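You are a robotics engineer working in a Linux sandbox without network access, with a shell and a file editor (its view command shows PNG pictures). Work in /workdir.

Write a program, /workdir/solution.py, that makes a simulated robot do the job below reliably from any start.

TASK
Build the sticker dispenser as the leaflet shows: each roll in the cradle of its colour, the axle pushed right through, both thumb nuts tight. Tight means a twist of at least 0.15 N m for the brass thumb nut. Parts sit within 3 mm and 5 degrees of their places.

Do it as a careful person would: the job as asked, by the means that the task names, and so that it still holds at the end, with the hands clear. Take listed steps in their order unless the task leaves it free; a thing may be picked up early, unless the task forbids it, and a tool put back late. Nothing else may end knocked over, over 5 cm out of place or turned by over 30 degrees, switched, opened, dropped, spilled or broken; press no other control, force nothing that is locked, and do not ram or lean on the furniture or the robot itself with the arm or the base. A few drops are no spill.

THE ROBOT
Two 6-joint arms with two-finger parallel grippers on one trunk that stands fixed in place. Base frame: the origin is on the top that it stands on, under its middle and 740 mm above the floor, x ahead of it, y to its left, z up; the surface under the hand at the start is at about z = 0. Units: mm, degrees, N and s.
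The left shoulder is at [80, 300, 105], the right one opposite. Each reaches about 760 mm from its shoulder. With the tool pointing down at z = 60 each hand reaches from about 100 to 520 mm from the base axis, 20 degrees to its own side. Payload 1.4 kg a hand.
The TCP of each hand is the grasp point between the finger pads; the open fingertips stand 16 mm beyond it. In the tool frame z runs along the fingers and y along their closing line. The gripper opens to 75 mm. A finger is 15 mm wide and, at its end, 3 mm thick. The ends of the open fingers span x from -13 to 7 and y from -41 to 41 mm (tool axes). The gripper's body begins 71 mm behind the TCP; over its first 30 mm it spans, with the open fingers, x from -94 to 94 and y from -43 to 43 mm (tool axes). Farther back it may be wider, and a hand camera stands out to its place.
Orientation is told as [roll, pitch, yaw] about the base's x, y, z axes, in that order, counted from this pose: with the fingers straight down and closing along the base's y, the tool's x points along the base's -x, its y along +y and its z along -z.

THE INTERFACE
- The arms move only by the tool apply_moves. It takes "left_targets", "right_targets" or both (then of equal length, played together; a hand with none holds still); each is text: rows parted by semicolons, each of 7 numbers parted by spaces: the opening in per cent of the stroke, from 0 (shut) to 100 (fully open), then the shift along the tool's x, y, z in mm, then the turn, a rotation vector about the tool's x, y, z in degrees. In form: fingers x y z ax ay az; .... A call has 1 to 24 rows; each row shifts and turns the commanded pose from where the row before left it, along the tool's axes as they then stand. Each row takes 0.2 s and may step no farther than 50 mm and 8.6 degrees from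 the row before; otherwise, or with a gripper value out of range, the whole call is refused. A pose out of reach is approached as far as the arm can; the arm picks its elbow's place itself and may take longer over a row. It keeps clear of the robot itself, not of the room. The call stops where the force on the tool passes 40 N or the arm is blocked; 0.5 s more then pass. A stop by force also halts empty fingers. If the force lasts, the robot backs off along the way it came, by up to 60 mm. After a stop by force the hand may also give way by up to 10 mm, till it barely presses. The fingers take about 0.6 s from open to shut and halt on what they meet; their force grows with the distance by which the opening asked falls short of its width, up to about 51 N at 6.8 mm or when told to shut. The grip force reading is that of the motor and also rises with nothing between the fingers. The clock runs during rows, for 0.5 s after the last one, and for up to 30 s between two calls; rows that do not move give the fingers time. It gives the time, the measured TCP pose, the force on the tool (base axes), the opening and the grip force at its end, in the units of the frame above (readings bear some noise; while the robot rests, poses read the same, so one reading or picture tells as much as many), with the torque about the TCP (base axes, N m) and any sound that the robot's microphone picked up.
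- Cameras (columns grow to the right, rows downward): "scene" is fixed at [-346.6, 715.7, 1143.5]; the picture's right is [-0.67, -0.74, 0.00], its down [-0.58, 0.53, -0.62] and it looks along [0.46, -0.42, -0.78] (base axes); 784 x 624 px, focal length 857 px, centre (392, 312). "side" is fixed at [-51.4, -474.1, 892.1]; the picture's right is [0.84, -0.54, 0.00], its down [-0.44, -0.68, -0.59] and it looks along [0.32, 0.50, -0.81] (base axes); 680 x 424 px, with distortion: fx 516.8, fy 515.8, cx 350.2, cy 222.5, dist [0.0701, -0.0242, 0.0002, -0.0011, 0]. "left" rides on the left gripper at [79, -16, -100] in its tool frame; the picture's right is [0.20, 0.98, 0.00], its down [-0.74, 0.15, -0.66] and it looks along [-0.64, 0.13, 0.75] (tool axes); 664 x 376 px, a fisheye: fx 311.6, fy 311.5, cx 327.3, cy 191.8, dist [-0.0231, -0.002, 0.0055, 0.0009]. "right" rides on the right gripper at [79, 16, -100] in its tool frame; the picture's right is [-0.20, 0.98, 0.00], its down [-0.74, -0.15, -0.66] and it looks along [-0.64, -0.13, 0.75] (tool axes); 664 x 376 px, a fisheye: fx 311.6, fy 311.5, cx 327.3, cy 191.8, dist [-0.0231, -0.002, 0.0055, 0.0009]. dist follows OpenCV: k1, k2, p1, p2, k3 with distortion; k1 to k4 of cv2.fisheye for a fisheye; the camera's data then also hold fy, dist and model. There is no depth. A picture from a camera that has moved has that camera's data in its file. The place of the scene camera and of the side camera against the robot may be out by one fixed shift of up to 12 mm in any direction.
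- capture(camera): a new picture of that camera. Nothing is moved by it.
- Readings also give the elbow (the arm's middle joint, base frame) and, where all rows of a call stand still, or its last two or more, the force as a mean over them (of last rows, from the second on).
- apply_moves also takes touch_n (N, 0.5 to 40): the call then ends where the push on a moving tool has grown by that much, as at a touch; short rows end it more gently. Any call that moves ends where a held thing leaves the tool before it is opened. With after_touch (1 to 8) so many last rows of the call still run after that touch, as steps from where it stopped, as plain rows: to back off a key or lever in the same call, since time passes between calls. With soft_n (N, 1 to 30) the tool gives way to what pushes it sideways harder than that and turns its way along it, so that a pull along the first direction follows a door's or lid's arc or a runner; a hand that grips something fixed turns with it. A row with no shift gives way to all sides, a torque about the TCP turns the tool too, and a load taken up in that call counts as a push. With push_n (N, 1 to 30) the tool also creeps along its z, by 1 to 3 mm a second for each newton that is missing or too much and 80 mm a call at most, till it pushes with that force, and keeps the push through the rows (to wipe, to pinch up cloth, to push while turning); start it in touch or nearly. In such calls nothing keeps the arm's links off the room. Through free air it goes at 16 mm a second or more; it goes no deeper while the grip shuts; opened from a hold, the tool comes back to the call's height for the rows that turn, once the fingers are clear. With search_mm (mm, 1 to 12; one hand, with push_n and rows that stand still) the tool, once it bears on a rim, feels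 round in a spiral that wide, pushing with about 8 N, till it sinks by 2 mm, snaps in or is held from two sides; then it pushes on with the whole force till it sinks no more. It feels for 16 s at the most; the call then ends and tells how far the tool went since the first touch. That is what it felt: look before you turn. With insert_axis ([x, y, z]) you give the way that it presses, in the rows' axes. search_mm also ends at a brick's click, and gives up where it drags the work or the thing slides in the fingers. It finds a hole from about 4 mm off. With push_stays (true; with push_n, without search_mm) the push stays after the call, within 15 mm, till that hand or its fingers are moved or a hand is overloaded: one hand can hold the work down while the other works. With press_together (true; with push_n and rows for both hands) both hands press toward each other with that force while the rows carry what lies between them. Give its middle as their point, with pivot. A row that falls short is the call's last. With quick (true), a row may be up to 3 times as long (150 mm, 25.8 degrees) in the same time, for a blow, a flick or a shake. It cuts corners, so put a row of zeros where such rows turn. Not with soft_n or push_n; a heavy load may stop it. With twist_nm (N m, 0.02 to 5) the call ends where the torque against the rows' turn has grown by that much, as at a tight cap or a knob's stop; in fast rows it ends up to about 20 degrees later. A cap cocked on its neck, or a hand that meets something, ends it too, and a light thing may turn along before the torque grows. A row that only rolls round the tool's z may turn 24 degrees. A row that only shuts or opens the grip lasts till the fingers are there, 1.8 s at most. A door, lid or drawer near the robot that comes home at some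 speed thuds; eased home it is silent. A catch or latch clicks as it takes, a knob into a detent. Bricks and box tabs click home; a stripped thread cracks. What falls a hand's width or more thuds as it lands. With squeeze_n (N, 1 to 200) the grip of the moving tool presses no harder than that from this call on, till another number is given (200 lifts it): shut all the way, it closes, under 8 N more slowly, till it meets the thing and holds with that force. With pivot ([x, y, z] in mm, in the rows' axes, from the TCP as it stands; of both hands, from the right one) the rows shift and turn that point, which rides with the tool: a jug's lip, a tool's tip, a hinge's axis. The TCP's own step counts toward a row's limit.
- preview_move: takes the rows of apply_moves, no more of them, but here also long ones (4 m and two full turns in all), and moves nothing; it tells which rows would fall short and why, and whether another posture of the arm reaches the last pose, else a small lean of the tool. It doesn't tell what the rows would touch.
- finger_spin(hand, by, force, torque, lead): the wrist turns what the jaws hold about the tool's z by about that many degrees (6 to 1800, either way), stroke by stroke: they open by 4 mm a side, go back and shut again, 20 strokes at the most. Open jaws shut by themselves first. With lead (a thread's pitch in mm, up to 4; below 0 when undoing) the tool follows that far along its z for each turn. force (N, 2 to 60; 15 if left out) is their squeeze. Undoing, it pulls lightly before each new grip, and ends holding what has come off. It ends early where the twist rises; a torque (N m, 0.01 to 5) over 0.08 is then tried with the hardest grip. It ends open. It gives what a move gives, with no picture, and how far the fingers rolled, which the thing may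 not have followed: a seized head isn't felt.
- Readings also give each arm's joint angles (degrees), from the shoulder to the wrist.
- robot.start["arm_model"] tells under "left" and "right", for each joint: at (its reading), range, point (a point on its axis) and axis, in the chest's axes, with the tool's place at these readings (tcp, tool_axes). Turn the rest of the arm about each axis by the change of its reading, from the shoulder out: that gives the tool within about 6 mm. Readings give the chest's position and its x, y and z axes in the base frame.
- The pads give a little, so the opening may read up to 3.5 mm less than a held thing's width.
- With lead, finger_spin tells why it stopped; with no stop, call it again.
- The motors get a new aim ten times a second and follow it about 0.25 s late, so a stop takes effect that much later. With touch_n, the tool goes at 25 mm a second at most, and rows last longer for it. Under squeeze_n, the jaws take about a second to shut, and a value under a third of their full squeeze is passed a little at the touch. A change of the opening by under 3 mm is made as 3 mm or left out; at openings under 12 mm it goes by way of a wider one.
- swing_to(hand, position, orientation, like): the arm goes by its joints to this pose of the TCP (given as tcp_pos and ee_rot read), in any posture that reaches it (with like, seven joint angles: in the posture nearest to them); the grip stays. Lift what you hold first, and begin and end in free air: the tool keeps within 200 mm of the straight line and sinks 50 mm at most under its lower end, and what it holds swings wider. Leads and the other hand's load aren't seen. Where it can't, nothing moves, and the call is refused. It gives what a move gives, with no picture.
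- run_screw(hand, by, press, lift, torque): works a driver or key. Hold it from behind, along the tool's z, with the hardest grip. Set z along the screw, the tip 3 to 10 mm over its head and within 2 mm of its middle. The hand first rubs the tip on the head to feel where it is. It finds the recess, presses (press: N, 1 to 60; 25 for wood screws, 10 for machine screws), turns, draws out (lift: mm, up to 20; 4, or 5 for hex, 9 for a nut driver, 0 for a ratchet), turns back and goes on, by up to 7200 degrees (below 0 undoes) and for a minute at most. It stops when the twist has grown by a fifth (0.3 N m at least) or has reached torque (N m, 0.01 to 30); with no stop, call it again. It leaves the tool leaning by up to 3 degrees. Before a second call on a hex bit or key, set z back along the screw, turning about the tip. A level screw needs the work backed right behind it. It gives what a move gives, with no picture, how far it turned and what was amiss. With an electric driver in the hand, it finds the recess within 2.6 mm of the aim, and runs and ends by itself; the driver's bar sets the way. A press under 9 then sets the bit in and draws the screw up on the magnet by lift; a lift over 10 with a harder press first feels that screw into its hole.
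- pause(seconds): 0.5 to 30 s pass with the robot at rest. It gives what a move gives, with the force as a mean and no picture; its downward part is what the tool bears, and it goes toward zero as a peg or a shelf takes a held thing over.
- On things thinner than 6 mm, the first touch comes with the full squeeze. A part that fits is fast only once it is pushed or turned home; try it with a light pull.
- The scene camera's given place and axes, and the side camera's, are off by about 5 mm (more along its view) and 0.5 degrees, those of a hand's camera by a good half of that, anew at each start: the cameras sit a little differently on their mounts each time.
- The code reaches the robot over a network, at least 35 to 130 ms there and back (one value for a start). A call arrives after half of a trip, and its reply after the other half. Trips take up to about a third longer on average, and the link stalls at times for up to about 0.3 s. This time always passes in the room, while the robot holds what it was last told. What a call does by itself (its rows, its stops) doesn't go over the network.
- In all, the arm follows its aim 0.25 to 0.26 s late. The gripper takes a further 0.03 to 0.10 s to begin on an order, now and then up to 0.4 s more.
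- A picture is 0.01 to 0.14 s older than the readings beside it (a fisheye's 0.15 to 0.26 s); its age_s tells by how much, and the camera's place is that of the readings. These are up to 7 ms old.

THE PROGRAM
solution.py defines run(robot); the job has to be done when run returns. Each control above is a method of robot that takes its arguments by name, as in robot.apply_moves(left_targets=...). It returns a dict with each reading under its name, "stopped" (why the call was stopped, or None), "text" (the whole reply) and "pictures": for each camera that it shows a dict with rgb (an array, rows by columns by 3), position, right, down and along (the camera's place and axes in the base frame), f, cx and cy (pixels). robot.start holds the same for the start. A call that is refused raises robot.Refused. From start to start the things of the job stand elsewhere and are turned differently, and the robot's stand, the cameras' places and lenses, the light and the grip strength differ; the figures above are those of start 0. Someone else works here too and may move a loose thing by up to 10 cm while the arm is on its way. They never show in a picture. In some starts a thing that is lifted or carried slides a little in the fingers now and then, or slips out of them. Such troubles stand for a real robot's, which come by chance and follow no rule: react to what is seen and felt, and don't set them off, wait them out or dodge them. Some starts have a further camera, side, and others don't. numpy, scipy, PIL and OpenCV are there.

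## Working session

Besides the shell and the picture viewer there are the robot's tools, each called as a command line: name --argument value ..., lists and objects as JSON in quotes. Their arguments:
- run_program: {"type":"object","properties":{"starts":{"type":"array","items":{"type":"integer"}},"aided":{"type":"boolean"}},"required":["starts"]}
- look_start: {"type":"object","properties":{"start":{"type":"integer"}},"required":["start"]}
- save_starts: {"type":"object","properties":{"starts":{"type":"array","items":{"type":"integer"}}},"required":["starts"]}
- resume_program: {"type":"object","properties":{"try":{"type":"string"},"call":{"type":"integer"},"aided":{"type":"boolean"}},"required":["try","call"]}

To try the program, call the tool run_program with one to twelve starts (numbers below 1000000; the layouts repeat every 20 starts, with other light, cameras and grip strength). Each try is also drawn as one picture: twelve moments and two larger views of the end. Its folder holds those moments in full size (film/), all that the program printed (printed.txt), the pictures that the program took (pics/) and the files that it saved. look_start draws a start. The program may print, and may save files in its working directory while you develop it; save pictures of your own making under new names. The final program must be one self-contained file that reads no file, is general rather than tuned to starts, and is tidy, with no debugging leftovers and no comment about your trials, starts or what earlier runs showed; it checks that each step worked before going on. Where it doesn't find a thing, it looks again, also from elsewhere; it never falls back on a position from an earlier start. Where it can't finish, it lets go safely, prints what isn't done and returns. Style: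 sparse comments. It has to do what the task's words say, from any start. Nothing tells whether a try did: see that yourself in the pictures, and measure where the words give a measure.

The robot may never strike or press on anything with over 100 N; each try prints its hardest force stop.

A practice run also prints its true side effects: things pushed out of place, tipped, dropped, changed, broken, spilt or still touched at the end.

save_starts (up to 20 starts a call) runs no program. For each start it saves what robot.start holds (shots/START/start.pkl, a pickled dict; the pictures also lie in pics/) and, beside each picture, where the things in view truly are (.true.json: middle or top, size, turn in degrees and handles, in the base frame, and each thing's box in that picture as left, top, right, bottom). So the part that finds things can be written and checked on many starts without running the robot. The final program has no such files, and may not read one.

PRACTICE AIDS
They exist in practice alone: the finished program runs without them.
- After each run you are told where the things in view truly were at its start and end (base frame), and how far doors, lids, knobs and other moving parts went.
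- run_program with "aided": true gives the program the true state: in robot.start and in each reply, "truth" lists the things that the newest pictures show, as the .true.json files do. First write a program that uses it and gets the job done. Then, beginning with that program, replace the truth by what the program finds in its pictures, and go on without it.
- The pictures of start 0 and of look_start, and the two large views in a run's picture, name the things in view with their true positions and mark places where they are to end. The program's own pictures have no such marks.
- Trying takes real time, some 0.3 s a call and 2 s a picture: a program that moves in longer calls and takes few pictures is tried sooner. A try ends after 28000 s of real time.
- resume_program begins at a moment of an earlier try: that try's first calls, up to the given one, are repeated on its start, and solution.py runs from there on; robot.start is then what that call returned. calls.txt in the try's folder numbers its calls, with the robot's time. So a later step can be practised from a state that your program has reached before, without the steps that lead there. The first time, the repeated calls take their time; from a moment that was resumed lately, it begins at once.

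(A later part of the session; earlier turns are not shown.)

```bash
cd /workdir; wc -l src/*.py; cat src/l_job.py
```

```text
    89 src/a_geom.py
   315 src/b_vision.py
    68 src/c_kin.py
   118 src/d_models.py
    88 src/e_belief.py
   181 src/f_arm.py
   116 src/g_parts.py
    77 src/h_find.py
   355 src/i_scene.py
    91 src/j_plan.py
   232 src/k_hands.py
   345 src/l_job.py
   153 src/z_dev.py
  2228 total


# ---------------------------------------------------------------- the job

PLATE_PLAY, NUT_START, NUT_OPENING = 3.3, 5.3, 37
TIGHT, FIRM = 0.17, 0.26  # N m beyond the wrist's own friction


class Job(Workshop):
    def __init__(self, robot):
        super().__init__(robot)
        self.plates = [Plate(f'plate {k + 1}', RACK[k], pose((0, y, SLOT_FLOOR + 24))) for k, y in enumerate(SLOTS)]
        self.rolls = [Roll(f'{colour} roll', (40, -300, 40), pose((0, y, AXLE_LEVEL)), colour) for colour, y in reversed(CRADLES.items())]
        self.axle = Axle('axle', AXLE_REST, pose((0, 0.7, AXLE_LEVEL - 0.6)))
        self.bar = Bar('peel bar', BAR_REST, pose((STUDS[0, 0], 0, SHOULDER_TOP + 2.8)))
        self.nuts = [Nut(f'thumb nut {k + 1}', (-110, -300, 18), pose((*stud, SHOULDER_TOP + 11.6))) for k, stud in enumerate(STUDS[::-1])]
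        self.parts = [*self.plates, *self.rolls, self.axle, self.bar, *self.nuts]

    def survey(self):
        left, right = self.arms
        stored = [*self.plates, self.axle, self.bar]
        for part in stored:
            self.record(part, pose(part.near))
        self.park(right)
        self.orient(left, True)
        self.inspect(left, box((-80, 100), (176, 410), [62]), 260)
        self.park(left)
        views = [self.orient(right, False)]
        for x, y in ((70, -220), (70, -370), (-90, -300)):
            view = self.glance(box((x - 80, x, x + 80), (y - 80, y, y + 80), [40]), 260)
            views += [view] if view else []
        for part in self.rolls + self.nuts:
            merit, T = detect(part, views, self.obstacles(), part.near)
            if merit > 1.15 * SURE:
                self.record(part, T, views)
        for part in self.rolls + self.nuts:
            if part.T is None and self.find(part, views):
                self.record(part, part.T, views)

    def stations(self, part):
        """Free places where the part can be set down to be gripped anew."""
        if isinstance(part, Plate):
            places = [plate.goal for plate in self.plates] + [self.board @ pose(place) for place in RACK]
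        elif isinstance(part, Roll):
            places = [roll.goal for roll in self.rolls] + [self.board @ pose((x, y, BOARD_TOP + 27.5)) for x, y in CHOCKS]
        elif isinstance(part, Nut):
            places = [pose((x, y, BOARD_TOP + 6)) for x, ys in ((-112, (-160, -80, 0, 80)), (40, (-180, -340)), (-55, (-255, -345))) for y in ys]
            tipped = [pose((0, 0, z), turn(Z * yaw) @ turn(X * tilt)) for tilt, z in ((35, 5.2), (48, 6.2)) for yaw in range(0, 360, 90)]
            places += [T @ tip for T in places[4:] for tip in tipped] if part.T is not None and abs(part.T[2, 2]) < 0.8 else []
        elif part is self.axle:
            places = [self.board @ pose(AXLE_REST + y * Y) for y in (0, -30, 30)]
        else:
            places = [self.board @ pose(BAR_REST)]
        others = [other for other in self.parts if other is not part and other.T is not None]
        taken = Obstacles([(other.shape, other.T) for other in others])
        return [T for T in places if taken.clearance(act(T, part.skin)) > 2.5]

    def set_down(self, arm, goal):
        part = arm.part
        if isinstance(part, Plate):
            self.seat(arm, goal, (15, 15), (1.6, 0.8, 2.5), (0, 0, -24), along=Y)
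        elif isinstance(part, Roll):
            self.seat(arm, goal, (46, 8), (2.0, 1.3, 3.0), along=X, seated=(3, 1.7, 5))
        elif part is self.axle:
            self.seat(arm, goal, (14, 12), (2.0, 4.0, 3.0), [(0, -60, 0), (0, 80, 0)], True, X, (3, 9, 4))
        else:
            self.seat(arm, goal, (12, 8), (2.0, 2.0, 3.0), along=X)
        self.release(arm)
        if isinstance(part, Nut) and abs(goal[2, 2]) < 0.95:
            part.T = None

    # ------------------------------------------------------------ the axle

    def drawn_back(self, home, y):
        """The axle on its line with its tip at y."""
        return shifted(home, Y * (y - act(home, self.axle.tip)[1]))

    def thread_axle(self, arm, home):
        entry = self.drawn_back(home, SLOTS[0] - 9)
        self.travel(arm, arm.aim(up(entry, 15) @ inv(arm.hold)))
        for _ in range(3):
            shaft = act(self.see_held(arm), np.outer(range(-100, 121, 20), Y))
            watching = self.watch(arm, shaft * (1, 1, 0) + (AXLE_LEVEL + 3) * Z, X, [entry])
            self.see_held(arm, watching)
            self.bring(arm, entry, (1.0, 2.5, 1.0), [self.axle.tip, self.axle.mark], watching)
            self.park(self.other(arm))
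            if self.push_axle(arm, home):
                return self.release(arm)
            self.withdraw(arm)
        raise Trouble('the axle does not go through the plates')

    def push_axle(self, arm, home):
        """Pushes the axle through plate after plate; where its tip stubs, it tries again a little to each side.

        The axle drags the plates over in their slots, and goes back with them when they are righted, so it is pushed that much farther.
        """
        for y in SLOTS[SLOTS > act(arm.T @ arm.hold, self.axle.tip)[1] - 5]:
            for lean in ((0, 0, 0), (-0.7, 0, 0), (0.7, 0, 0), (0, 0, 0.7), (0, 0, -0.7)):
                there = self.drawn_back(home, y + 11) @ pose(self.axle.mark, turn(lean)) @ pose(-self.axle.mark) @ inv(arm.hold)
                arm.line(there, 4, rest=1)
                self.look(arm)
                if there[1, 3] - arm.T[1, 3] < 4.5:
                    break
                arm.line(self.drawn_back(home, y - 9) @ inv(arm.hold), 4)
            else:
                return False
        for _ in range(3):
            if (self.see_held(arm) - home)[1, 3] < PLATE_PLAY - 1:
                arm.line(shifted(home, PLATE_PLAY * Y) @ inv(arm.hold), 3, rest=1)
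        return True

    def push_home(self, arm, home):
        """Pushes once more. Each time a little more of the tolerance is used, as righting the plates undoes some of it."""
        if not self.push_axle(arm, home):
            raise Trouble('the axle does not go through the plates')
        self.axle.slack = min(2.5, self.axle.slack + 0.3)
        self.release(arm)

    # ------------------------------------------------------------ the bar and the nuts

    def lay_bar(self, arm, goal):
        self.seat(arm, goal, (18, 18), (0.7, 0.7, 2.5), [(0, -114, 0), (0, 114, 0)], True, X)
        self.release(arm)

    def start_nut(self, arm, goal):
        self.seat(arm, up(goal, NUT_START), (7, 7), (0.6, 0.6, 2), (0, 0, -6), along=X)
        self.release(arm)

    def stroke(self, nut):
        """The arm and the tool poses for the longest clockwise turn of the nut, with the nut at the origin."""
        tools = poses_of((0, 0, 14), [attitude(0, 0, -yaw) for yaw in np.arange(0, 550, 7.5)]) @ pose(1.5 * X)
        obstacles, ways = self.obstacles(without=nut), []
        for arm in self.arms:
            qs, spares = self.belief.readings(arm.side, pose(nut.goal[:3, 3]) @ tools)
            free = np.array([s > 4 and self.clearance(arm, q, obstacles, NUT_OPENING) > 2.5 for q, s in zip(qs, spares)])
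            for first, count in itertools.product(range(48), (7, 13, 19, 25)):
                span = slice(first, first + count)
                if free[span].all():
                    ways.append((25 / count + stretch(qs[span]).mean() + facing(tools[first], nut.goal) / 4, arm, tools[span]))
        if not ways:
            raise Trouble(f'no hand can turn the {nut.name}')
        return min(ways, key=lambda way: way[0])[1:]

    def see_nut(self, arm, nut):
        """Measures how high the nut stands on its stud."""
        view = self.look(arm)
        T = up(nut.goal, nut.T[2, 3] - nut.goal[2, 3])
        fit = align([view], nut.shape, T, (0.4, 0.4, 2, 0.2, 0.2, 0.2), None, (4, 3, 2, 2))
        if rating(nut, [view], fit) > LIKELY:
            self.record(nut, fit.T)
        elif not self.refit(nut, [view]) or not nut.started():
            nut.T = None
            raise Trouble(f'the {nut.name} is not on its stud')

    @staticmethod
    def strain(arm, poses, idle):
        """Turns the gripped nut step by step until it resists firmly or the pads slip; gives the highest twist."""
        most = 0
        for before, T in zip(poses, poses[1:]):
            for share in (0.5, 1) if most > 0.1 else (1,):
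                arm.follow([arm.aim(moved(before, share * gap(before, T)))], rest=1)
                twist = arm.reply[arm.side + '_wrist_torque'][2] - idle
                most = max(most, twist)
                if most > FIRM or most > TIGHT and twist < most - 0.1 or arm.miss(T, (4, 4, 6), (0, 0, 0)) > 12:
                    return most
        return most

    def tighten(self, nut):
        """Runs the nut down stroke by stroke, then strains it until two grips in a row have found it tight."""
        arm, tools = self.stroke(nut)
        self.park(self.other(arm))
        arm.opening, idle, twists, resists = NUT_OPENING, [0.14], [0, 0, 0], False
        self.travel(arm, arm.aim(up(pose(nut.T[:3, 3]) @ tools[0], 35)))
        for _ in range(10 + 400 // len(tools)):
            self.see_nut(arm, nut)
            poses = pose((*nut.goal[:2, 3], nut.T[2, 3])) @ tools
            arm.sync()
            arm.settle(poses[0], (1.3, 1.3, 1.2), tries=1)
            arm.set_opening(0, squeeze_n=200)
            if not 17 < arm.width < 24:
                raise Trouble(f'the fingers did not close on the {nut.name}')
            if resists:
                twists.append(self.strain(arm, poses, np.median(idle)))
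                resists = twists[-1] > 0.12
            else:
                resists = arm.drive([arm.aim(T) for T in poses[1:]], twist_nm=0.15)
                twist = arm.reply[arm.side + '_wrist_torque'][2]
                resists, idle = resists or twist > 0.33, idle + [twist] * int(not resists)
            arm.set_opening(NUT_OPENING)
            nut.tight = min(twists[-2:]) > FIRM or min(twists[-3:]) > TIGHT
            if nut.tight:
                break
            reached = np.argmin([norm(gap(T, arm.T)[3:]) for T in poses])
            arm.sync()
            arm.follow([arm.aim(T) for T in poses[reached::-1]], rest=1)
        arm.line(up(arm.T, 40))
        self.see_nut(arm, nut)
        if not nut.home():
            nut.tight = False
            raise Trouble(f'the {nut.name} is not tight on the bar')

    # ------------------------------------------------------------ the order of things

    def advance(self, part):
        """Takes the part one move nearer to its place."""
        put, ending, lift = self.set_down, {}, 25
        if part.pinches and (part.seated() or self.axle.threaded(self.axle.T)):
            return self.pinch(part)
        elif isinstance(part, Roll):
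            ending = {'passing': lambda tools: [up(tools, 30), up(tools, 58)]}
        elif isinstance(part, Nut) and part.started():
            return self.tighten(part)
        elif isinstance(part, Nut):
            put, ending = self.start_nut, {'extra': lambda tools: facing(tools, part.goal) + 30 * (1 + tools[..., 2, 2])}
        elif part is self.bar:
            put = self.lay_bar
        elif part is self.axle and part.threaded(part.T):
            put, lift, ending = self.push_home, 0, {'passing': lambda tools: []}
        elif part is self.axle:
            put, ending = self.thread_axle, {'passing': lambda tools: [shifted(tools, (0, y, z)) for y, z in ((-80, 0), (-160, 0), (-238, 0), (-232, 20))]}
        move = plan(self, part, part.goal, self.stations(part) if lift else [], **ending)
        try:
            self.pick(part, move, lift)
            (put if move.final else self.set_down)(move.arm, move.end if lift else part.nearest_twin(move.end, move.start))
        except Trouble:
            move.arm.shunned += [move.arm.aim(T @ move.grip.T) for T in (move.start, move.end)]
            raise

    def withdraw(self, arm):
        """Takes the held part straight out of whatever it is in."""
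        arm.sync()
        now = arm.T @ arm.hold
        if arm.part is self.axle and self.axle.threaded(now):
            arm.line(self.drawn_back(self.axle.nearest_twin(self.axle.goal, now), SLOTS[0] - 16) @ inv(arm.hold), 5, rest=1)
        elif act(now, arm.part.skin)[:, 2].min() < CRUISE:
            arm.line(up(arm.T, CRUISE - act(now, arm.part.skin)[:, 2].min()))

    def put_aside(self, arm):
        self.withdraw(arm)
        self.see_held(arm)
        options = [self.leaving(arm, T) for T in self.stations(arm.part)]
        options = [(cost + norm(gap(T, arm.T)[:3]) / 300 + 3 * (arm.part.off(T, arm.part.goal)[0] < 1), T) for cost, T in options if T is not None]
        if not options:
            raise Trouble(f'there is no place to put the {arm.part.name} aside')
        self.set_down(arm, min(options, key=lambda option: option[0])[1])

    def recover(self):
        """Frees both hands, an empty one first, and parks them."""
        for arm in sorted(self.arms, key=lambda arm: bool(arm.part and arm.holding())):
            if arm.part and arm.holding():
                with contextlib.suppress(Trouble):
                    self.park(self.other(arm))
                self.put_aside(arm)
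            if arm.part:
                arm.part.near, arm.part = (arm.T @ arm.hold)[:3, 3], None
            if arm.T[2, 3] < 110:
                arm.sync()
                arm.set_opening(arm.width + 14 if arm.opening == 0 else arm.opening)
                with contextlib.suppress(Trouble):
                    arm.line(back(arm.T, 45))
        for arm in self.arms:
            with contextlib.suppress(Trouble):
                self.park(arm)

    def install(self, part):
        failures, failed = 0, False
        for arm in self.arms:
            arm.shunned = []
        for _ in range(14):
            try:
                if failed:
                    self.recover()
                failed = False
                if part.T is None and not self.find(part):
                    break
                if part.home():
                    return
                self.advance(part)
            except Trouble as trouble:
                print(f'Trying again: {trouble}.')
                failures, failed = failures + 1, True
            if failures > 6:
                break
        raise Trouble(f'the {part.name} could not be put in its place')

    def review(self, parts):
        """Looks the row over from above. Plates and rolls that are on the axle cannot have left it."""
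        views = [self.glance(box((-36, 0, 36), (y - 60, y, y + 60), [72]), 190, along=Z) for y in (-55, 55)]
        views = [view for view in views if view and view.located]
        for part in parts if views else ():
            locked = part.pinches and self.axle.threaded(self.axle.T)
            if not (self.gauge(part, views) or locked or self.refit(part, views)):
                part.T = None

    def put_right(self, parts):
        """Corrects one plate or the axle at a time, since they move together, and the rolls last."""
        for _ in range(20):
            self.review(parts)
            wrong = [part for part in parts if not part.home()]
            if not wrong:
                return
            for part in wrong if isinstance(wrong[0], Roll) else wrong[:1]:
                self.install(part)

    def work(self):
        self.survey()
        row = [*self.plates, self.axle, *self.rolls]
        for stage, checked in ((self.plates, self.plates), (self.rolls, self.plates + self.rolls), ([self.axle], row), ([self.bar, *self.nuts], row)):
            for part in stage:
                self.install(part)
            self.put_right(checked)

    def let_go(self, arm):
        """Lowers a part that cannot be put aside until it nearly touches something, and opens the hand."""
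        obstacles, drop = self.obstacles(arm), 0
        while drop < 300 and self.clearance(arm, arm.aim(up(arm.T, -drop - 2)), obstacles, arm.grip.loose, True) > 1:
            drop += 2
        arm.line(up(arm.T, -drop), rest=1)
        self.release(arm)

    def leave(self):
        """Ends with both hands empty and clear of the work."""
        with contextlib.suppress(Trouble):
            self.recover()
        for arm in self.arms:
            with contextlib.suppress(Trouble):
                if arm.part:
                    self.let_go(arm)
                self.park(arm)


def facing(tools, goal):
    """The cost of a hand camera that looks away from the middle of the base."""
    return 1 - tools[..., :2, 0] @ unit(goal[:2, 3])


def run(robot):
    job = Job(robot)
    try:
        job.work()
    except Trouble as trouble:
        print(f'Stopped: {trouble}.')
    job.leave()
    left = [part.name for part in job.parts if not part.home()]
    print('Not done: ' + ', '.join(left) + '.' if left else 'The dispenser is built.')
```

```bash
cd /workdir; cat src/k_hands.py src/j_plan.py
```

```text
# ---------------------------------------------------------------- finding, taking and setting down

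class Workshop(Scene):
    def nearer(self, place):
        """The arms, the one whose foot is nearer to the place first."""
        return sorted(self.arms, key=lambda arm: norm(act(self.belief.base(), FOOT[arm.side]) - place))

    def glance(self, points, distance, seen=None, **wishes):
        """A view of the points by whichever arm can give one, or None."""
        for arm in self.nearer(np.mean(points, axis=0)):
            try:
                self.park(self.other(arm))
                return self.inspect(arm, points, distance, seen, **wishes)
            except Trouble:
                continue
        return None

    def record(self, part, T, views=()):
        part.T, part.last, part.near = T, T, T[:3, 3]
        for view in views:
            view.blockers = [b for b in view.blockers if b[0] is not part.shape] + [(part.shape, T, 0.7)]
            view.open = {}

    def refit(self, part, views, T=None):
        """Corrects the pose of a resting part; False if the views do not show it there."""
        T = part.T if T is None else T
        frame = pose(T[:3, 3])
        sigma = (3, 3, 1, 1.5, 1.5, 4) if len(views) == 1 else (3, 3, 3, 4, 4, 4)
        poses = around(T, frame, (6, 6, 0, 0, 0, 9), (1.5, 1.5, 1, 1, 1, 3))
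        merit = search(views, part.shape, poses, 1.2, 100) - 0.004 * norm(poses[:, :3, 3] - T[:3, 3])
        fits = [align(views, part.shape, T, sigma, frame, (4, 3, 2, 2), start) for start in (T, poses[merit.argmax()])]
        merit, fit = max(((rating(part, views, fit, True), fit) for fit in fits), key=lambda found: found[0])
        if merit > LIKELY:
            self.record(part, part.nearest_twin(fit.T, T), views)
        return merit > LIKELY

    def gauge(self, part, views):
        """Measures how far a part in the row leans or has slid; False if the views do not show it in its seat."""
        frame, give = pose(act(part.goal, part.pivot)), np.array(part.give)
        starts = [frame @ nudge(k * give * (give == give.max())) @ inv(frame) @ part.goal for k in (0, -0.7, 0.7, -1.4, 1.4)]
        fit = max((align(views, part.shape, part.goal, give, frame, (4, 3, 2, 2), start) for start in starts), key=lambda f: f.lead)
        if fit.lead > 2:
            self.record(part, fit.T, views)
        return fit.lead > 2

    def study(self, part, T, expected=False):
        """Looks closely from two sides at what seems to be the part."""
        seen = []
        views = [view for view in (self.glance(act(T, part.skin[::5]), 200, seen) for _ in range(2)) if view]
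        mark = act(T, part.mark)
        as_it_was = [(T[:3, :3], T[2, 3] - floors(mark, 0.01)[0])]
        found = [match(part, views, mark, 9, as_it_was, (-6, 0, 6), expected), match(part, views, mark, 12, part.rests)]
        if max(merit for merit, _ in found) < 1.3 * SURE:
            found.append(match(part, views, mark, 12, part.askew, (0, 6, 12, 20)))
        merit, T = max(found, key=lambda f: f[0])
        if merit > SURE:
            self.record(part, T)
        return merit > SURE

    def find(self, part, views=()):
        """Searches ever farther from where the part was last known."""
        part.T, views, refuted = None, list(views), []
        if part.last is not None and self.study(part, part.last, True):
            return True
        spots = sorted(box(np.linspace(-230, 190, 4), np.linspace(-400, 440, 6), [20]), key=lambda spot: norm(spot - part.near))
        near = part.near * (1, 1, 0) + 20 * Z
        for wanted, spot in [(1, near), (2, near)] + [(n, spot) for n in (1, 2) for spot in spots]:
            patch = spot + box((-75, 0, 75), (-75, 0, 75), [0])
            close = [view for view in views if norm(view.T[:3, 3] - spot) < 430]
            if sum(view.shows(patch).mean() > 0.75 for view in close) < wanted:
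                view = self.glance(patch, 260, [unit(spot - view.T[:3, 3]) for view in close])
                if view is None:
                    continue
                views.append(view)
                close.append(view)
            elif part.colour:
                continue
            merit, T = detect(part, close[-3:], self.obstacles(), spot)
            if merit > LIKELY and all(norm(T[:3, 3] - place) > 10 for place in refuted):
                if self.study(part, T):
                    return True
                refuted.append(T[:3, 3])
        return False

    def fit_held(self, arm, views):
        """Finds how the part sits in the fingers, where it may have slid and tipped, and gives its pose."""
        part, tool = arm.part, views[0].tool
        T, frame, sigma = tool @ arm.hold, tool @ pose((0, 0, 5)), (1, 0.4, 1.5, 0.5, 2, 0.5)

        def slid(starts, spans):
            guesses = []
            for start in starts:
                poses = around(start, frame, spans, (1, 1, 1, 1, 3, 1))
                slides, tilts = poses[:, :3, 3] - T[:3, 3], norm(turn_of(poses[:, :3, :3] @ T[:3, :3].T))
                odds = norm(slides * (0.004, 0.004, 0.002)) + 0.008 * np.maximum(slides[:, 2], 0) + 0.002 * tilts
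                merits = search(views, part.shape, poses, 1.0, 120) - odds / len(starts) ** 0.5
                guesses.append((merits.max(), poses[merits.argmax()]))
            found = [align(views, part.shape, guess, sigma, frame, (3, 2, 2)) for _, guess in sorted(guesses, key=lambda g: -g[0])[:3]]
            return [fit for fit in found if arm.touches(inv(tool) @ fit.T)]

        def worth(fit):
            change = norm(gap(T, fit.T) * (1, 1, 1, 0.3, 0.3, 0.3))
            return fit.lead - min(7, 2.5 * change) - 0.15 * change

        fits = [align(views, part.shape, T, sigma, frame, (3, 2, 2)), *slid([T], (5, 0, 12, 0, 12, 0))]
        if max(fit.share for fit in fits) < 0.55:
            fits += slid(around(up(T, -12), frame, (0, 0, 9, 0, 36, 0), (1, 1, 9, 1, 9, 1))[1:], (12, 0, 4, 0, 3, 0))
        fit = max(fits, key=worth)
        arm.sure = worth(fit) > 2
        if arm.sure:
            arm.hold = inv(tool) @ part.nearest_twin(fit.T, T)
        return tool @ arm.hold

    def see_held(self, arm, watched=False):
        return self.fit_held(arm, [self.look(hand) for hand in ([arm, self.other(arm)] if watched else [arm])])

    def watch(self, arm, points, along, poses):
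        """Brings the other hand's camera to see points of the held part, clear of the poses that this will pass."""
        reserved = [arm.aim(T @ inv(arm.hold)) for T in poses]
        try:
            self.inspect(self.other(arm), points, 210, skip=arm.part.shape, along=along, reserved=reserved)
            return True
        except Trouble:
            self.park(self.other(arm))
            return False

    def pick(self, part, move, lift=25):
        arm, grip = move.arm, move.grip
        self.park(self.other(arm))
        part.T, arm.opening = move.start, grip.wide
        self.travel(arm, arm.aim(back(part.T @ grip.T, 42)))
        if not self.refit(part, [self.look(arm)]):
            part.T = None
            raise Trouble(f'the {part.name} is not where it was')
        if not np.less(part.off(part.T, move.start), (4, 6)).all():
            raise Trouble(f'the {part.name} has moved')
        tool = part.T @ grip.T
        if arm.miss(back(tool, 42), 2, (0, 0, 0)) > 1:
            arm.line(back(tool, 30))
            arm.settle(back(tool, 30), (2, 2, 4), tries=1)
        arm.line(tool, rest=1)
        arm.line(tool) if arm.miss(tool, 2.5, (0, 0, 0)) > 1 else None
        slip = gap(np.eye(4), inv(arm.T) @ tool) * (1, 0, 1, 0, 1, 0)
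        arm.set_opening(0, squeeze_n=part.squeeze)
        if not grip.width - min(4.5, grip.width / 2) < arm.width < grip.width + 2.5:
            part.T = None
            raise Trouble(f'the fingers did not close on the {part.name}')
        part.grip_width = arm.width
        arm.part, arm.grip, arm.hold = part, grip, nudge(slip) @ inv(grip.T)
        part.T = None
        if lift:
            lifted = up(arm.T, lift)
            arm.line(lifted)
            if lifted[2, 3] - arm.T[2, 3] > 10:
                arm.line(tool)
                self.release(arm)
                raise Trouble(f'the {part.name} does not come away')

    def release(self, arm):
        part, arm.part = arm.part, None
        self.record(part, arm.T @ arm.hold)
        arm.set_opening(arm.grip.loose)
        arm.line(back(arm.T, 40), 8, rest=1)
        if not self.refit(part, [self.look(arm)]):
            part.T = None

    def pinch(self, part):
        """Closes the fingers on a seated part where it ought to stand, which rights and centres it, and lets go."""
        obstacles = self.obstacles(without=part)
        reaches = [Reach(self, arm, part, part.goal, True, obstacles, lambda tools: [], grips=part.pinches) for arm in self.arms]
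        options = [(*reach.best(g), reach.arm, grip) for reach in reaches for g, grip in enumerate(part.pinches)]
        _, T, arm, grip = min(options, key=lambda option: option[0])
        if T is None:
            raise Trouble(f'no hand can set the {part.name} straight')
        tool = T @ grip.T
        arm.shunned.append(arm.aim(tool))
        self.park(self.other(arm))
        arm.opening = grip.wide
        self.travel(arm, arm.aim(back(tool, 42)))
        self.look(arm)
        arm.settle(back(tool, 20), (1.5, 0.8, 3))
        self.look(arm)
        arm.line(tool, rest=1)
        arm.set_opening(0, squeeze_n=20)
        arm.set_opening(grip.wide)
        arm.line(back(tool, 42))
        self.record(part, part.goal)

    def bring(self, arm, T, within, points, watched=False):
        """Moves the held part in free air until the pictures show its points where they are at T."""
        arm.line(T @ inv(arm.hold))
        for _ in range(4):
            arm.settle(T @ inv(arm.hold), np.multiply(within, 0.85), act(arm.hold, points))
            if (abs(act(self.see_held(arm, watched), points) - act(T, points)) < within).all():
                return

    def leaving(self, arm, T):
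        """The cost and the pose for leaving the part at T, as it now sits in the fingers."""
        grip = copy.copy(arm.grip)
        grip.T = inv(arm.hold)
        return Reach(self, arm, arm.part, T, False, self.obstacles(), grips=[grip]).best(0)

    def seat(self, arm, goal, heights, within, points=(0, 0, 0), watched=False, along=None, seated=(1.6, 1.6, 2.5)):
        """Lowers the held part into its seat from the first height, and from the second if it got below that."""
        self.travel(arm, arm.aim(up(goal, heights[0] + 12) @ inv(arm.hold)))
        now, watching, height = self.see_held(arm), False, heights[0]
        for attempt in range(5):
            if norm(turn_of((arm.hold @ arm.grip.T)[:3, :3])) > 8:
                goal = self.leaving(arm, goal)[1]
                if goal is None:
                    raise Trouble(f'the {arm.part.name} has tipped in the fingers')
                self.travel(arm, arm.aim(up(goal, heights[0] + 12) @ inv(arm.hold)))
                arm.grip = copy.copy(arm.grip)
                arm.grip.T, height = inv(arm.hold), heights[0]
            if not watching and (watched or attempt == 2 or not arm.sure):
                watching = self.watch(arm, act(now, arm.part.skin[::4]), along, [goal, up(goal, 70)])
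                self.see_held(arm, watching)
            self.bring(arm, up(goal, height), within, points, watching)
            for wiggle in (False, True):
                pressed = up(goal, -3.5) @ inv(arm.hold)
                arm.shake(pressed, 1.3) if wiggle else arm.line(pressed, 4, rest=1)
                now = self.see_held(arm, watching)
                off = act(now, points) - act(goal, points)
                if (abs(off[..., :2]) < seated[:2]).all() and (off[..., 2] < seated[2]).all():
                    return
                if off[..., 2].max() > 14:
                    break
            height = heights[int(off[..., 2].max() < heights[1] - 3)]
            arm.line(up(arm.T, max(3, height - off[..., 2].min())), 4)
        raise Trouble(f'the {arm.part.name} does not sit down')


# ---------------------------------------------------------------- choosing hand and grip

def stretch(q):
    """The cost of a nearly straight elbow, at which the arm sags and misses most."""
    return (np.maximum(0, 60 - q[..., 2]) / 12) ** 2


class Reach:
    """How well an arm can take or leave a part at one place, for each of the part's grips."""

    def __init__(self, scene, arm, part, T, taking, obstacles, passing=lambda tools: [up(tools, 25)], extra=lambda tools: 0, grips=None):
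        self.scene, self.arm, self.grips, self.taking, self.obstacles = scene, arm, grips or part.grips, taking, obstacles
        self.places = T @ part.twins
        tools = self.places[:, None] @ np.array([grip.T for grip in self.grips])
        self.qs, spares = scene.belief.readings(arm.side, np.array([tools, back(tools, 42), *passing(tools)]))
        spares = spares.min(0)
        lean = np.degrees(np.arccos(np.clip(-tools[..., 2, 2], -1, 1)))
        self.costs = (lean / 30) ** 2 + (np.maximum(0, 11 - spares) / 7) ** 2 + 0.2 * (self.qs[0, ..., 5] / 118) ** 2
        self.costs += stretch(self.qs[0]) * (0.4 if taking else 1) + extra(tools)
        self.costs += sum(1.5 * np.exp(-(abs(self.qs[0] - q).max(-1) / 14) ** 2) for q in arm.shunned)
        self.costs[(spares < 1.5) | (lean > 80)] = np.inf
        self.known = {}

    def best(self, g):
        """The cost of grip g, with the part's pose that goes with it."""
        if g not in self.known:
            grip, best, least = self.grips[g], (np.inf, None), -1.5 * self.taking
            for k in np.argsort(self.costs[:, g])[:16]:
                if self.costs[k, g] >= best[0]:
                    break
                room = self.scene.clearance(self.arm, self.qs[0, k, g], self.obstacles, grip.width) if grip.width > 50 else FAR
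                for q in [self.qs[0, k, g], self.qs[:2, k, g].mean(0), *self.qs[1:, k, g]]:
                    if room > least:
                        room = min(room, self.scene.clearance(self.arm, q, self.obstacles, grip.wide if self.taking else grip.loose))
                cost = self.costs[k, g] + (max(0, 5 - room) / 3) ** 2 + 4 * (room < 0)
                cost += max(0, 8 - own_room(self.arm.side, self.qs[0, k, g])) / 6
                if room > least and cost < best[0] and self.arm.allowed(self.qs[0, k, g]):
                    best = cost, self.places[k]
            self.known[g] = best
        return self.known[g]


class Move:
    def __init__(self, cost=np.inf, arm=None, grip=None, start=None, end=None):
        self.cost, self.arm, self.grip, self.start, self.end, self.final = cost, arm, grip, start, end, True


def least_costs(take, leave):
    return take.costs.min(0) + leave.costs.min(0) + [grip.cost for grip in take.grips]


def link(take, leave, below=np.inf):
    """The cheapest move by one grip from one place to the other."""
    best, least = Move(), least_costs(take, leave)
    for g in np.argsort(least):
        if least[g] >= min(best.cost, below):
            break
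        if take.best(g)[0] < np.inf:
            cost = take.best(g)[0] + leave.best(g)[0] + take.grips[g].cost
            if cost < best.cost:
                best = Move(cost, take.arm, take.grips[g], take.best(g)[1], leave.best(g)[1])
    return best


def plan(scene, part, goal, stations, detour=3.0, **ending):
    """The first move toward the goal, directly or by way of a station where the part is gripped anew."""
    obstacles = scene.obstacles(without=part)
    takes = [Reach(scene, arm, part, part.T, True, obstacles) for arm in scene.arms]
    ends = [Reach(scene, arm, part, goal, False, obstacles, **ending) for arm in scene.arms]
    move = min((link(take, end) for take, end in zip(takes, ends)), key=lambda m: m.cost)
    cost, relays = move.cost, []
    for station in stations if cost > detour + 0.5 else ():
        leaves = [Reach(scene, arm, part, station, False, obstacles) for arm in scene.arms]
        for (take, leave), (again, end) in itertools.product(zip(takes, leaves), zip(leaves, ends)):
            again = copy.copy(again)
            again.taking, again.known = True, {}
            relays.append((least_costs(take, leave).min() + least_costs(again, end).min() + detour, take, leave, again, end))
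    for least, take, leave, again, end in sorted(relays, key=lambda r: r[0])[:40]:
        if least < cost - 0.2:
            first = link(take, leave, cost - detour)
            both = first.cost + detour + (link(again, end, cost - detour - first.cost).cost if first.arm else 0)
            if both < cost:
                move, cost, first.final = first, both, False
    if move.arm is None and relays:
        move = min((link(take, leave) for _, take, leave, _, _ in relays[::2]), key=lambda m: m.cost)
        move.final = False
    if move.arm is None:
        raise Trouble(f'no hand can bring the {part.name} to its place')
    return move
```

```bash
cd /workdir; cat src/i_scene.py
```

```text
# ---------------------------------------------------------------- the scene: what stands where, and getting about in it

PARKED = {'left': np.array([20.0, -20, 95, 80, 0, 0]), 'right': np.array([-20.0, -20, 95, 80, 0, 0])}
STAND = Shape().solid(box((24, 96), (200, 400), (-3, 3))).solid(box((24, 96), (-400, -200), (-3, 3)))
STAND = STAND.solid(lathe((0, 0, 0), Z, [(0, 60), (45, 60)], 16)).solid(lathe((0, 0, 0), Z, [(45, 38), (90, 38)], 12)).done()
BOARD_COLOUR = np.array([1.08, 1.02, 0.90])
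LEANS = np.array([attitude(r, p, 0) @ turn(Z * y) for r in range(-45, 46, 15) for p in range(-45, 46, 15) for y in range(0, 360, 30)])
AIMS = [(unit(np.array([-0.42, side, 0.9])), far, cost + 1.5 * abs(side))
        for side in (0, 0.6, -0.6) for far, cost in ((1, 0), (1.25, 0.6), (1.55, 1.5))]
FAR, CRUISE = 30.0, 78.0
DETOURS = [(0, 0), (110, 0), (135, 0), (160, 0), (200, 0), (160, 50), (240, 0), (220, 70), (160, -50), (220, -80), (280, 100), (160, -130)]


def back(T, by):
    return T @ pose((0, 0, -by))


def up(T, by):
    return shifted(T, Z * by)


def limbs(frames):
    shoulder, elbow, wrist, hand = frames[1:5, :3, 3]
    return [(frames[0, :3, 3] * (1, 1, 0), frames[0, :3, 3], 38), (shoulder, elbow, 36), (elbow, wrist, 38), (wrist, hand, 36)]


class Obstacles:
    def __init__(self, solids, rods=(), balls=None):
        self.planes, corners, self.rods, self.balls = [], [], rods, balls
        for shape, T in solids:
            for (planes, _, _), faces in zip(shape.solids, shape.faces):
                self.planes.append(planes @ inv(T))
                corners.append(act(T, faces.reshape(-1, 3)))
        self.low, self.high = np.array([c.min(0) for c in corners]), np.array([c.max(0) for c in corners])

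    def clearance(self, points, berth=0.0):
        reach = FAR + np.max(berth)
        room, low, high = np.full(len(points), reach), self.low - reach, self.high + reach
        for k in np.flatnonzero(((low < points.max(0)) & (high > points.min(0))).all(1)):
            near = np.flatnonzero(((points > low[k]) & (points < high[k])).all(1))
            room[near] = np.minimum(room[near], (points[near] @ self.planes[k][:, :3].T + self.planes[k][:, 3]).max(1))
        for a, b, radius in self.rods:
            room = np.minimum(room, off_segment(points, a, b) - radius)
        return min(FAR, (room - berth).min())


class Scene:
    def __init__(self, robot):
        self.robot, self.belief = robot, Belief()
        self.arms = [Arm(robot, side, self.belief) for side in ('left', 'right')]
        self.parts, self.board = [], np.eye(4)

    def other(self, arm):
        return self.arms[arm is self.arms[0]]

    def obstacles(self, arm=None, without=None, reserved=()):
        """All that stands about; if an arm is named, also its partner, as it stands and at the reserved readings."""
        base = self.belief.base()
        solids = [(BASE, np.eye(4)), (BOARD, self.board), (ROOM, self.board), (STAND, base)]
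        solids += [(p.shape, p.T) for p in self.parts if p.T is not None and p is not without]
        rods = [(act(base, (0, 0, 85)), act(base, (-100, 0, 900)), 30)]
        if arm is None:
            return Obstacles(solids, rods)
        partner = self.other(arm)
        for q in (partner.q, *reserved):
            frames = self.belief.frames(partner.side, q)
            solids += partner.solids(frames[-1], partner.width) + [(CAMERA_BODY, frames[-1])]
            solids += [(partner.part.shape, frames[-1] @ partner.hold)] if partner.part else []
            rods += limbs(frames)
        return Obstacles(solids, rods, np.vstack([body(partner.side, q) for q in (partner.q, *reserved)]))

    def clearance(self, arm, q, obstacles, width, load=False):
        frames = self.belief.frames(arm.side, q)
        points, berth = arm.skin(width, load)
        points = act(frames[-1], points)
        links = np.vstack([np.linspace(a, b, 6) for a, b, _ in limbs(frames)[2:]])
        room = min(0.65 * (own_room(arm.side, q) + 14), obstacles.clearance(points, berth), obstacles.clearance(links, 38))
        if obstacles.balls is not None:
            own = body(arm.side, q)[:, None]
            room = min(room, (norm(own[..., :3] - obstacles.balls[:, :3]) - own[..., 3] - obstacles.balls[:, 3]).min() - 22)
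        return room

    # ------------------------------------------------------------ travel

    def _raised(self, arm, q, level, pull):
        T = chain(arm.side, q)[-1]
        inward = unit((FOOT[arm.side] - T[:3, 3]) * (1, 1, 0))
        T = shifted(T, Z * max(0, level - T[2, 3]) + inward * pull)
        return np.clip(joints(arm.side, T), LOWEST + 2, HIGHEST - 2)

    @staticmethod
    def _rows(arm, a, b):
        tools = [chain(arm.side, q)[-1] for q in np.linspace(a, b, 5)]
        steps = np.array([gap(A, B) for A, B in zip(tools, tools[1:])])
        return 4 * max(norm(steps[:, :3]).max() / 38, norm(steps[:, 3:]).max() / 7.6)

    def _slack(self, arm, probes, obstacles, want):
        """By how much a way keeps clearer than it must; near its ends it may come as close as they do."""
        width = arm.width if arm.part else max(arm.width, arm.opening)
        rooms = np.array([self.clearance(arm, q, obstacles, width, True) for q in probes])
        tools = np.array([self.belief.frames(arm.side, q)[-1] for q in probes])
        lows = placed(tools, arm.skin(width, True)[0][::3])[..., 2].min(1)
        needs, floor = want, CRUISE
        for end in (0, -1):
            way = tools[:, :3, 3] - tools[end, :3, 3]
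            needs = np.minimum(needs, rooms[end] + 0.15 * norm(way) - 2)
            floor = np.minimum(floor, lows[end] + 0.7 * norm(way[:, :2]) - 25)
        return min((rooms - needs).min(), (lows - floor).min() / 10)

    def way(self, arm, q, want=14.0):
        """The lowest way to the joint readings that keeps clear of everything, or None."""
        obstacles, ways = self.obstacles(arm), []
        for level, pull in DETOURS:
            stops = [arm.q, self._raised(arm, arm.q, level, pull), self._raised(arm, q, level, pull), q]
            legs = [(a, b, self._rows(arm, a, b)) for a, b in zip(stops, stops[1:]) if abs(a - b).max() > 0.05]
            if not legs:
                return [q]
            probes = np.vstack([np.linspace(a, b, int(rows * 2.5) + 2) for a, b, rows in legs])
            slack = self._slack(arm, probes, obstacles, want)
            way = [a + (b - a) * share for a, b, rows in legs for share in eased(rows)]
            if slack > 4 - want and (self.parked(self.other(arm)) or 'other arm' not in arm.preview(way)):
                ways.append((slack, way))
                if slack > 0:
                    break
        return max(ways, key=lambda way: way[0])[1] if ways else None

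    def travel(self, arm, q):
        arm.sync()
        way = self.way(arm, q)
        if way is None:
            raise Trouble(f'there is no free way for the {arm.side} arm')
        arm.follow(way, rest=2)

    @staticmethod
    def parked(arm):
        return abs(arm.q - PARKED[arm.side]).max() < 5

    def park(self, arm):
        if not self.parked(arm):
            self.travel(arm, PARKED[arm.side])

    # ------------------------------------------------------------ looking

    def blockers(self, arm=None, T=None, width=None):
        """What hides things, with the arm's hand at T."""
        found = [(BASE, np.eye(4), -0.2), (BOARD, self.board, -0.2), (ROOM, self.board, 0.0)]
        found += [(p.shape, p.T, 0.7) for p in self.parts if p.T is not None]
        for hand in self.arms:
            own = hand is arm
            at = T if own else hand.T
            found += [(shape, S, 1.2 if own else 3.0) for shape, S in hand.solids(at, width if own and width else hand.width)]
            found += [] if own else [(CAMERA_BODY, at, 5.0)]
            found += [(hand.part.shape, at @ hand.hold, 1.0)] if hand.part else []
        return found

    def place_view(self, view, arm, T):
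        view.T, view.tool, view.blockers = T @ arm.mount, T, self.blockers(arm, T)

    def snap(self, arm):
        view = View(self.robot.capture(camera=arm.side)['pictures'][arm.side])
        self.place_view(view, arm, arm.T)
        view.balance = arm.balance
        return view

    def look(self, arm):
        view = self.snap(arm)
        self.localise(view, arm)
        return view

    def localise(self, view, arm, guess=None):
        """Corrects the hand's pose by the edges of base and board in its picture.

        Where a free fit explains the picture clearly better than the belief allows, the belief is loosened.
        """
        kit, doubt = BASE.beside(BOARD, self.board), self.belief.doubt(arm.side, arm.q)[1]
        shift, tilt = np.sqrt([np.linalg.eigvalsh(part)[-1] for part in (doubt[:3, :3], doubt[3:, 3:])])
        starts = [np.eye(4) if guess is None else guess]
        fit = align([view], kit, np.eye(4), doubt, view.tool, (5, 4, 3, 2, 2), starts[0])
        span = np.clip(2.5 * (tilt + shift / 4), 3.5 * (fit.share < 0.6), 8)
        if span > 1.6:
            poses = around(starts[0], view.T, (0, 0, 8, span, span, max(1.5, 2 * tilt)), (1, 1, 8, 0.5, 0.5, 1.5))
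            starts.append(poses[search([view], kit, poses, 2, 200).argmax()])
        loose = doubt + np.diag([5, 5, 5, 2, 2, 2]) ** 2
        free = max((align([view], kit, np.eye(4), loose, view.tool, (6, 6, 5, 5, 4, 3, 2, 2), start) for start in starts), key=lambda f: f.share)
        if guess is None and self.follow_base(view, free):
            self.place_view(view, arm, arm.T)
            return self.localise(view, arm, free.T)
        for loosened in range(5):
            if free.share < max(0.5, fit.share * (1.04 + 8 / (fit.count + 1))):
                break
            if loosened:
                self.belief.loosen(arm.side, 0.004 * 4 ** loosened)
            fit = align([view], kit, np.eye(4), self.belief.doubt(arm.side, arm.q)[1], view.tool, (4, 3, 2, 2), free.T)
        view.located = fit.share > 0.45 and fit.count > 30
        if view.located:
            self.belief.learn(arm.side, arm.q, inv(fit.T) @ view.tool, fit.spread)
            self.place_view(view, arm, inv(fit.T) @ view.tool)
            arm.balance = self.white_balance(view)
        return fit

    def base_slip(self, view, joint):
        """The board's step, seen from the base, where base and board fit the view clearly better apart; else None.

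        The parts on the base have some play, so a short step must also show in the edges of the bare base.
        """
        base = [(BASE, np.eye(4))]
        load = [(part.shape, part.T) for part in self.parts if part.T is not None and on_base(part.T[:3, 3])]
        bare, laden, board = (view.sketch(things) for things in (base, base + load, [(BOARD, self.board)]))
        fits, gains, loose, flat = [], [], (8, 8, 5, 2, 2, 4), [0, 1, 5]
        for sketch in (laden, board):
            if view.extent(sketch) < 220:
                return None
            fit = align([view], sketch, joint.T, loose, np.eye(4), (4, 3, 2, 2))
            if fit.share < 0.5:
                poses = around(joint.T, joint.T, (16, 16, 0, 0, 0, 7), (2, 2, 1, 1, 1, 1))
                start = poses[search([view], sketch, poses, 2, 200).argmax()]
                fit = max(fit, align([view], sketch, start, loose, np.eye(4), (4, 3, 2, 2)), key=lambda f: f.share)
            fits.append(fit)
            gains.append(fit.share - align([view], sketch, joint.T, (0.01,) * 6, None, (2,)).share)
        weights, step = np.linalg.inv(fits[0].spread + fits[1].spread)[flat], np.zeros(6)
        step[flat] = np.linalg.solve(weights[:, flat], weights @ gap(np.eye(4), inv(fits[0].T) @ fits[1].T))
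        length = norm(step * (1, 1, 0, 0, 0, 2))
        if min(fit.share for fit in fits) < 0.5 or max(gains) < 0.15 or length < 1.2:
            return None
        for sketch in (laden, bare) if length < 7 else (laden,):
            slid, *kept = (align([view], sketch.beside(board, S), T, loose, np.eye(4), (3, 2, 2))
                           for S, T in ((nudge(step), fits[0].T), (np.eye(4), fits[0].T), (np.eye(4), joint.T)))
            if slid.count < max(fit.count for fit in kept) + 12 + 0.04 * slid.shown:
                return None
        return step

    def follow_base(self, view, joint):
        """If the base has slid, keeps the frame with it by shifting all else the other way."""
        step = self.base_slip(view, joint)
        if step is not None:
            self.board = nudge(step) @ self.board
            self.belief.unsettle(step)
            for part in self.parts:
                if part.T is not None and not on_base(part.T[:3, 3]):
                    part.T = part.last = nudge(step) @ part.T
        return step is not None

    @staticmethod
    def white_balance(view):
        points = box(np.arange(-130, 171, 15), np.arange(-430, 431, 15), [BOARD_TOP + 0.5])
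        colours = view.colours(view.pixels(points[view.shows(points)]))
        if len(colours) > 30:
            board = np.median(colours / (colours.mean(1, keepdims=True) + 1e-3), axis=0)
            view.balance, view.tints = np.clip(BOARD_COLOUR / board, 0.75, 1.3), {}
        return view.balance

    def calibrate_camera(self, arm, views):
        """Finds how the camera sits on the hand from the outlines of the fingers."""
        fingers = Shape()
        for finger, way in arm.fingers:
            for faces, look in zip(finger.faces, (DARK, DARK, None)):
                fingers.solid(np.unique(faces.reshape(-1, 3), axis=0) + (0, way * arm.width / 2, 0), look, 1.2)
        fingers.rows = [row for row in fingers.rows if (fingers.corners[list(row[:2]), 2] != KNUCKLE).any()]
        views = [copy.copy(view) for view in views]
        for view in views:
            view.T, view.blockers = arm.mount, [(PALM, pose((4, 0, 5)), 0.0)]
        poses = around(np.eye(4), np.eye(4), (12, 12, 12, 0, 0, 0), (2, 1, 2, 1, 1, 1))
        start = poses[search(views, fingers.done(), poses, 2.5, 150).argmax()]
        fit = align(views, fingers, np.eye(4), (3, 3, 3, 0.25, 0.25, 0.25), arm.mount, (6, 4, 3, 2, 2), start)
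        if fit.share > 0.55:
            arm.mount = inv(fit.T) @ arm.mount
        return fit

    def viewpoints(self, arm, points, distance, seen, skip=None, along=None, reserved=()):
        """Yields joint readings from which the arm's camera shows the points, the best first, with the line of sight.

        The line is unlike those already seen along, and as near as may be to the axis `along`.
        """
        points = np.asarray(points, float).reshape(-1, 3)
        turns = np.vstack([LEANS] * len(AIMS))
        sights = np.vstack([LEANS @ aim for aim, _, _ in AIMS])
        ranges, costs = (np.repeat([aim[k] for aim in AIMS], len(LEANS)) for k in (1, 2))
        stand = poses_of(points.mean(0) - sights * distance * ranges[:, None] - turns @ arm.mount[:3, 3], turns)
        qs, spares = self.belief.readings(arm.side, stand)
        costs = costs + 2 * (1 + sights[:, 2]) + 2 * (1 + turns[:, 2, 2]) + abs(qs - arm.q).max(1) / 100
        for direction in seen:
            costs += 3 * np.clip(1 - norm(sights - direction) / 0.6, 0, 1)
        if along is not None:
            costs += 7 * np.maximum(0.7 - abs(sights @ along), 0)
        usable = np.flatnonzero((spares > 3) & (stand[:, 2, 3] > CRUISE + 20))
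        obstacles, probe, rated = self.obstacles(arm, reserved=reserved), View(arm.lens), []
        for k in [*usable[np.argsort(costs[usable])[:900]], None]:
            while rated and (k is None or rated[0][0] <= costs[k]):
                best = heapq.heappop(rated)[1]
                yield qs[best], sights[best]
            if k is not None and self.clearance(arm, qs[k], obstacles, arm.opening, True) > 20:
                probe.T, probe.blockers = stand[k] @ arm.mount, self.blockers(arm, stand[k], arm.opening)
                heapq.heappush(rated, (costs[k] + 8 * (1 - probe.shows(points, skip).mean()), k))

    def face(self, arm, points, distance, seen=None, **wishes):
        arm.opening, seen, barred = arm.STROKE, [] if seen is None else seen, []
        arm.sync()
        for q, sight in self.viewpoints(arm, points, distance, seen, **wishes):
            if any(abs(q - other).max() < 20 for other in barred):
                continue
            way = self.way(arm, q)
            if way is not None:
                seen.append(sight)
                return arm.follow(way, rest=2)
            barred.append(q)
            if len(barred) > 7:
                break
        raise Trouble(f'the {arm.side} arm has no place to look from')

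    def inspect(self, arm, points, distance, seen=None, **wishes):
        self.face(arm, points, distance, seen, **wishes)
        return self.look(arm)

    # ------------------------------------------------------------ finding the kit

    @staticmethod
    def spot_cradles(view):
        """The kit's pose as the view shows it, by the row of coloured cradles, or None."""
        xs, ys, step, best = np.arange(-240, 241, 2.0), np.arange(-420, 421, 2.0), 2, (0, None)
        for yaw in range(-24, 25, 4):
            R = turn(Z * yaw)
            pixels = view.pixels(np.stack(np.meshgrid(xs, ys, [34.0], indexing='ij'), -1)[:, :, 0] @ R.T)
            total = 0
            for colour, y in CRADLES.items():
                tint = view.colours(pixels, view.tint(colour)) * view.inside(pixels)
                tint = cv2.blur(cv2.dilate(tint, np.ones((3, 3))), (11, 9))
                total += np.minimum(*(np.roll(tint, (-x // step, -round(y / step)), (0, 1)) for x in (18, -18)))
            i, j = np.unravel_index(total.argmax(), total.shape)
            best = max(best, (total[i, j], pose(R @ (xs[i], ys[j], 0), R)), key=lambda b: b[0])
        return best[1] if best[0] > 2.6 else None

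    def orient(self, arm, first):
        """Calibrates the arm's camera and finds the kit with it."""
        seen = []
        views = [View(self.robot.start['pictures'][arm.side])] if arm.width > 74 else []
        for y in (0, 0, 110, -110, 0):
            spots = box((-30, 30), (y - 100, y, y + 100), [WEDGE_TOP + 5])
            self.face(arm, spots, 300 if first else 250, seen)
            view = self.snap(arm)
            views.append(view)
            if self.calibrate_camera(arm, views).share <= 0.55:
                continue
            self.place_view(view, arm, arm.T)
            kit = self.spot_cradles(view)
            if kit is not None and first:
                self.belief.kit = self.belief.kit @ kit
                self.place_view(view, arm, arm.T)
                kit = np.eye(4)
            if kit is not None:
                self.localise(view, arm, kit)
                if view.located:
                    return view
        raise Trouble(f'the {arm.side} camera does not find the base')
```

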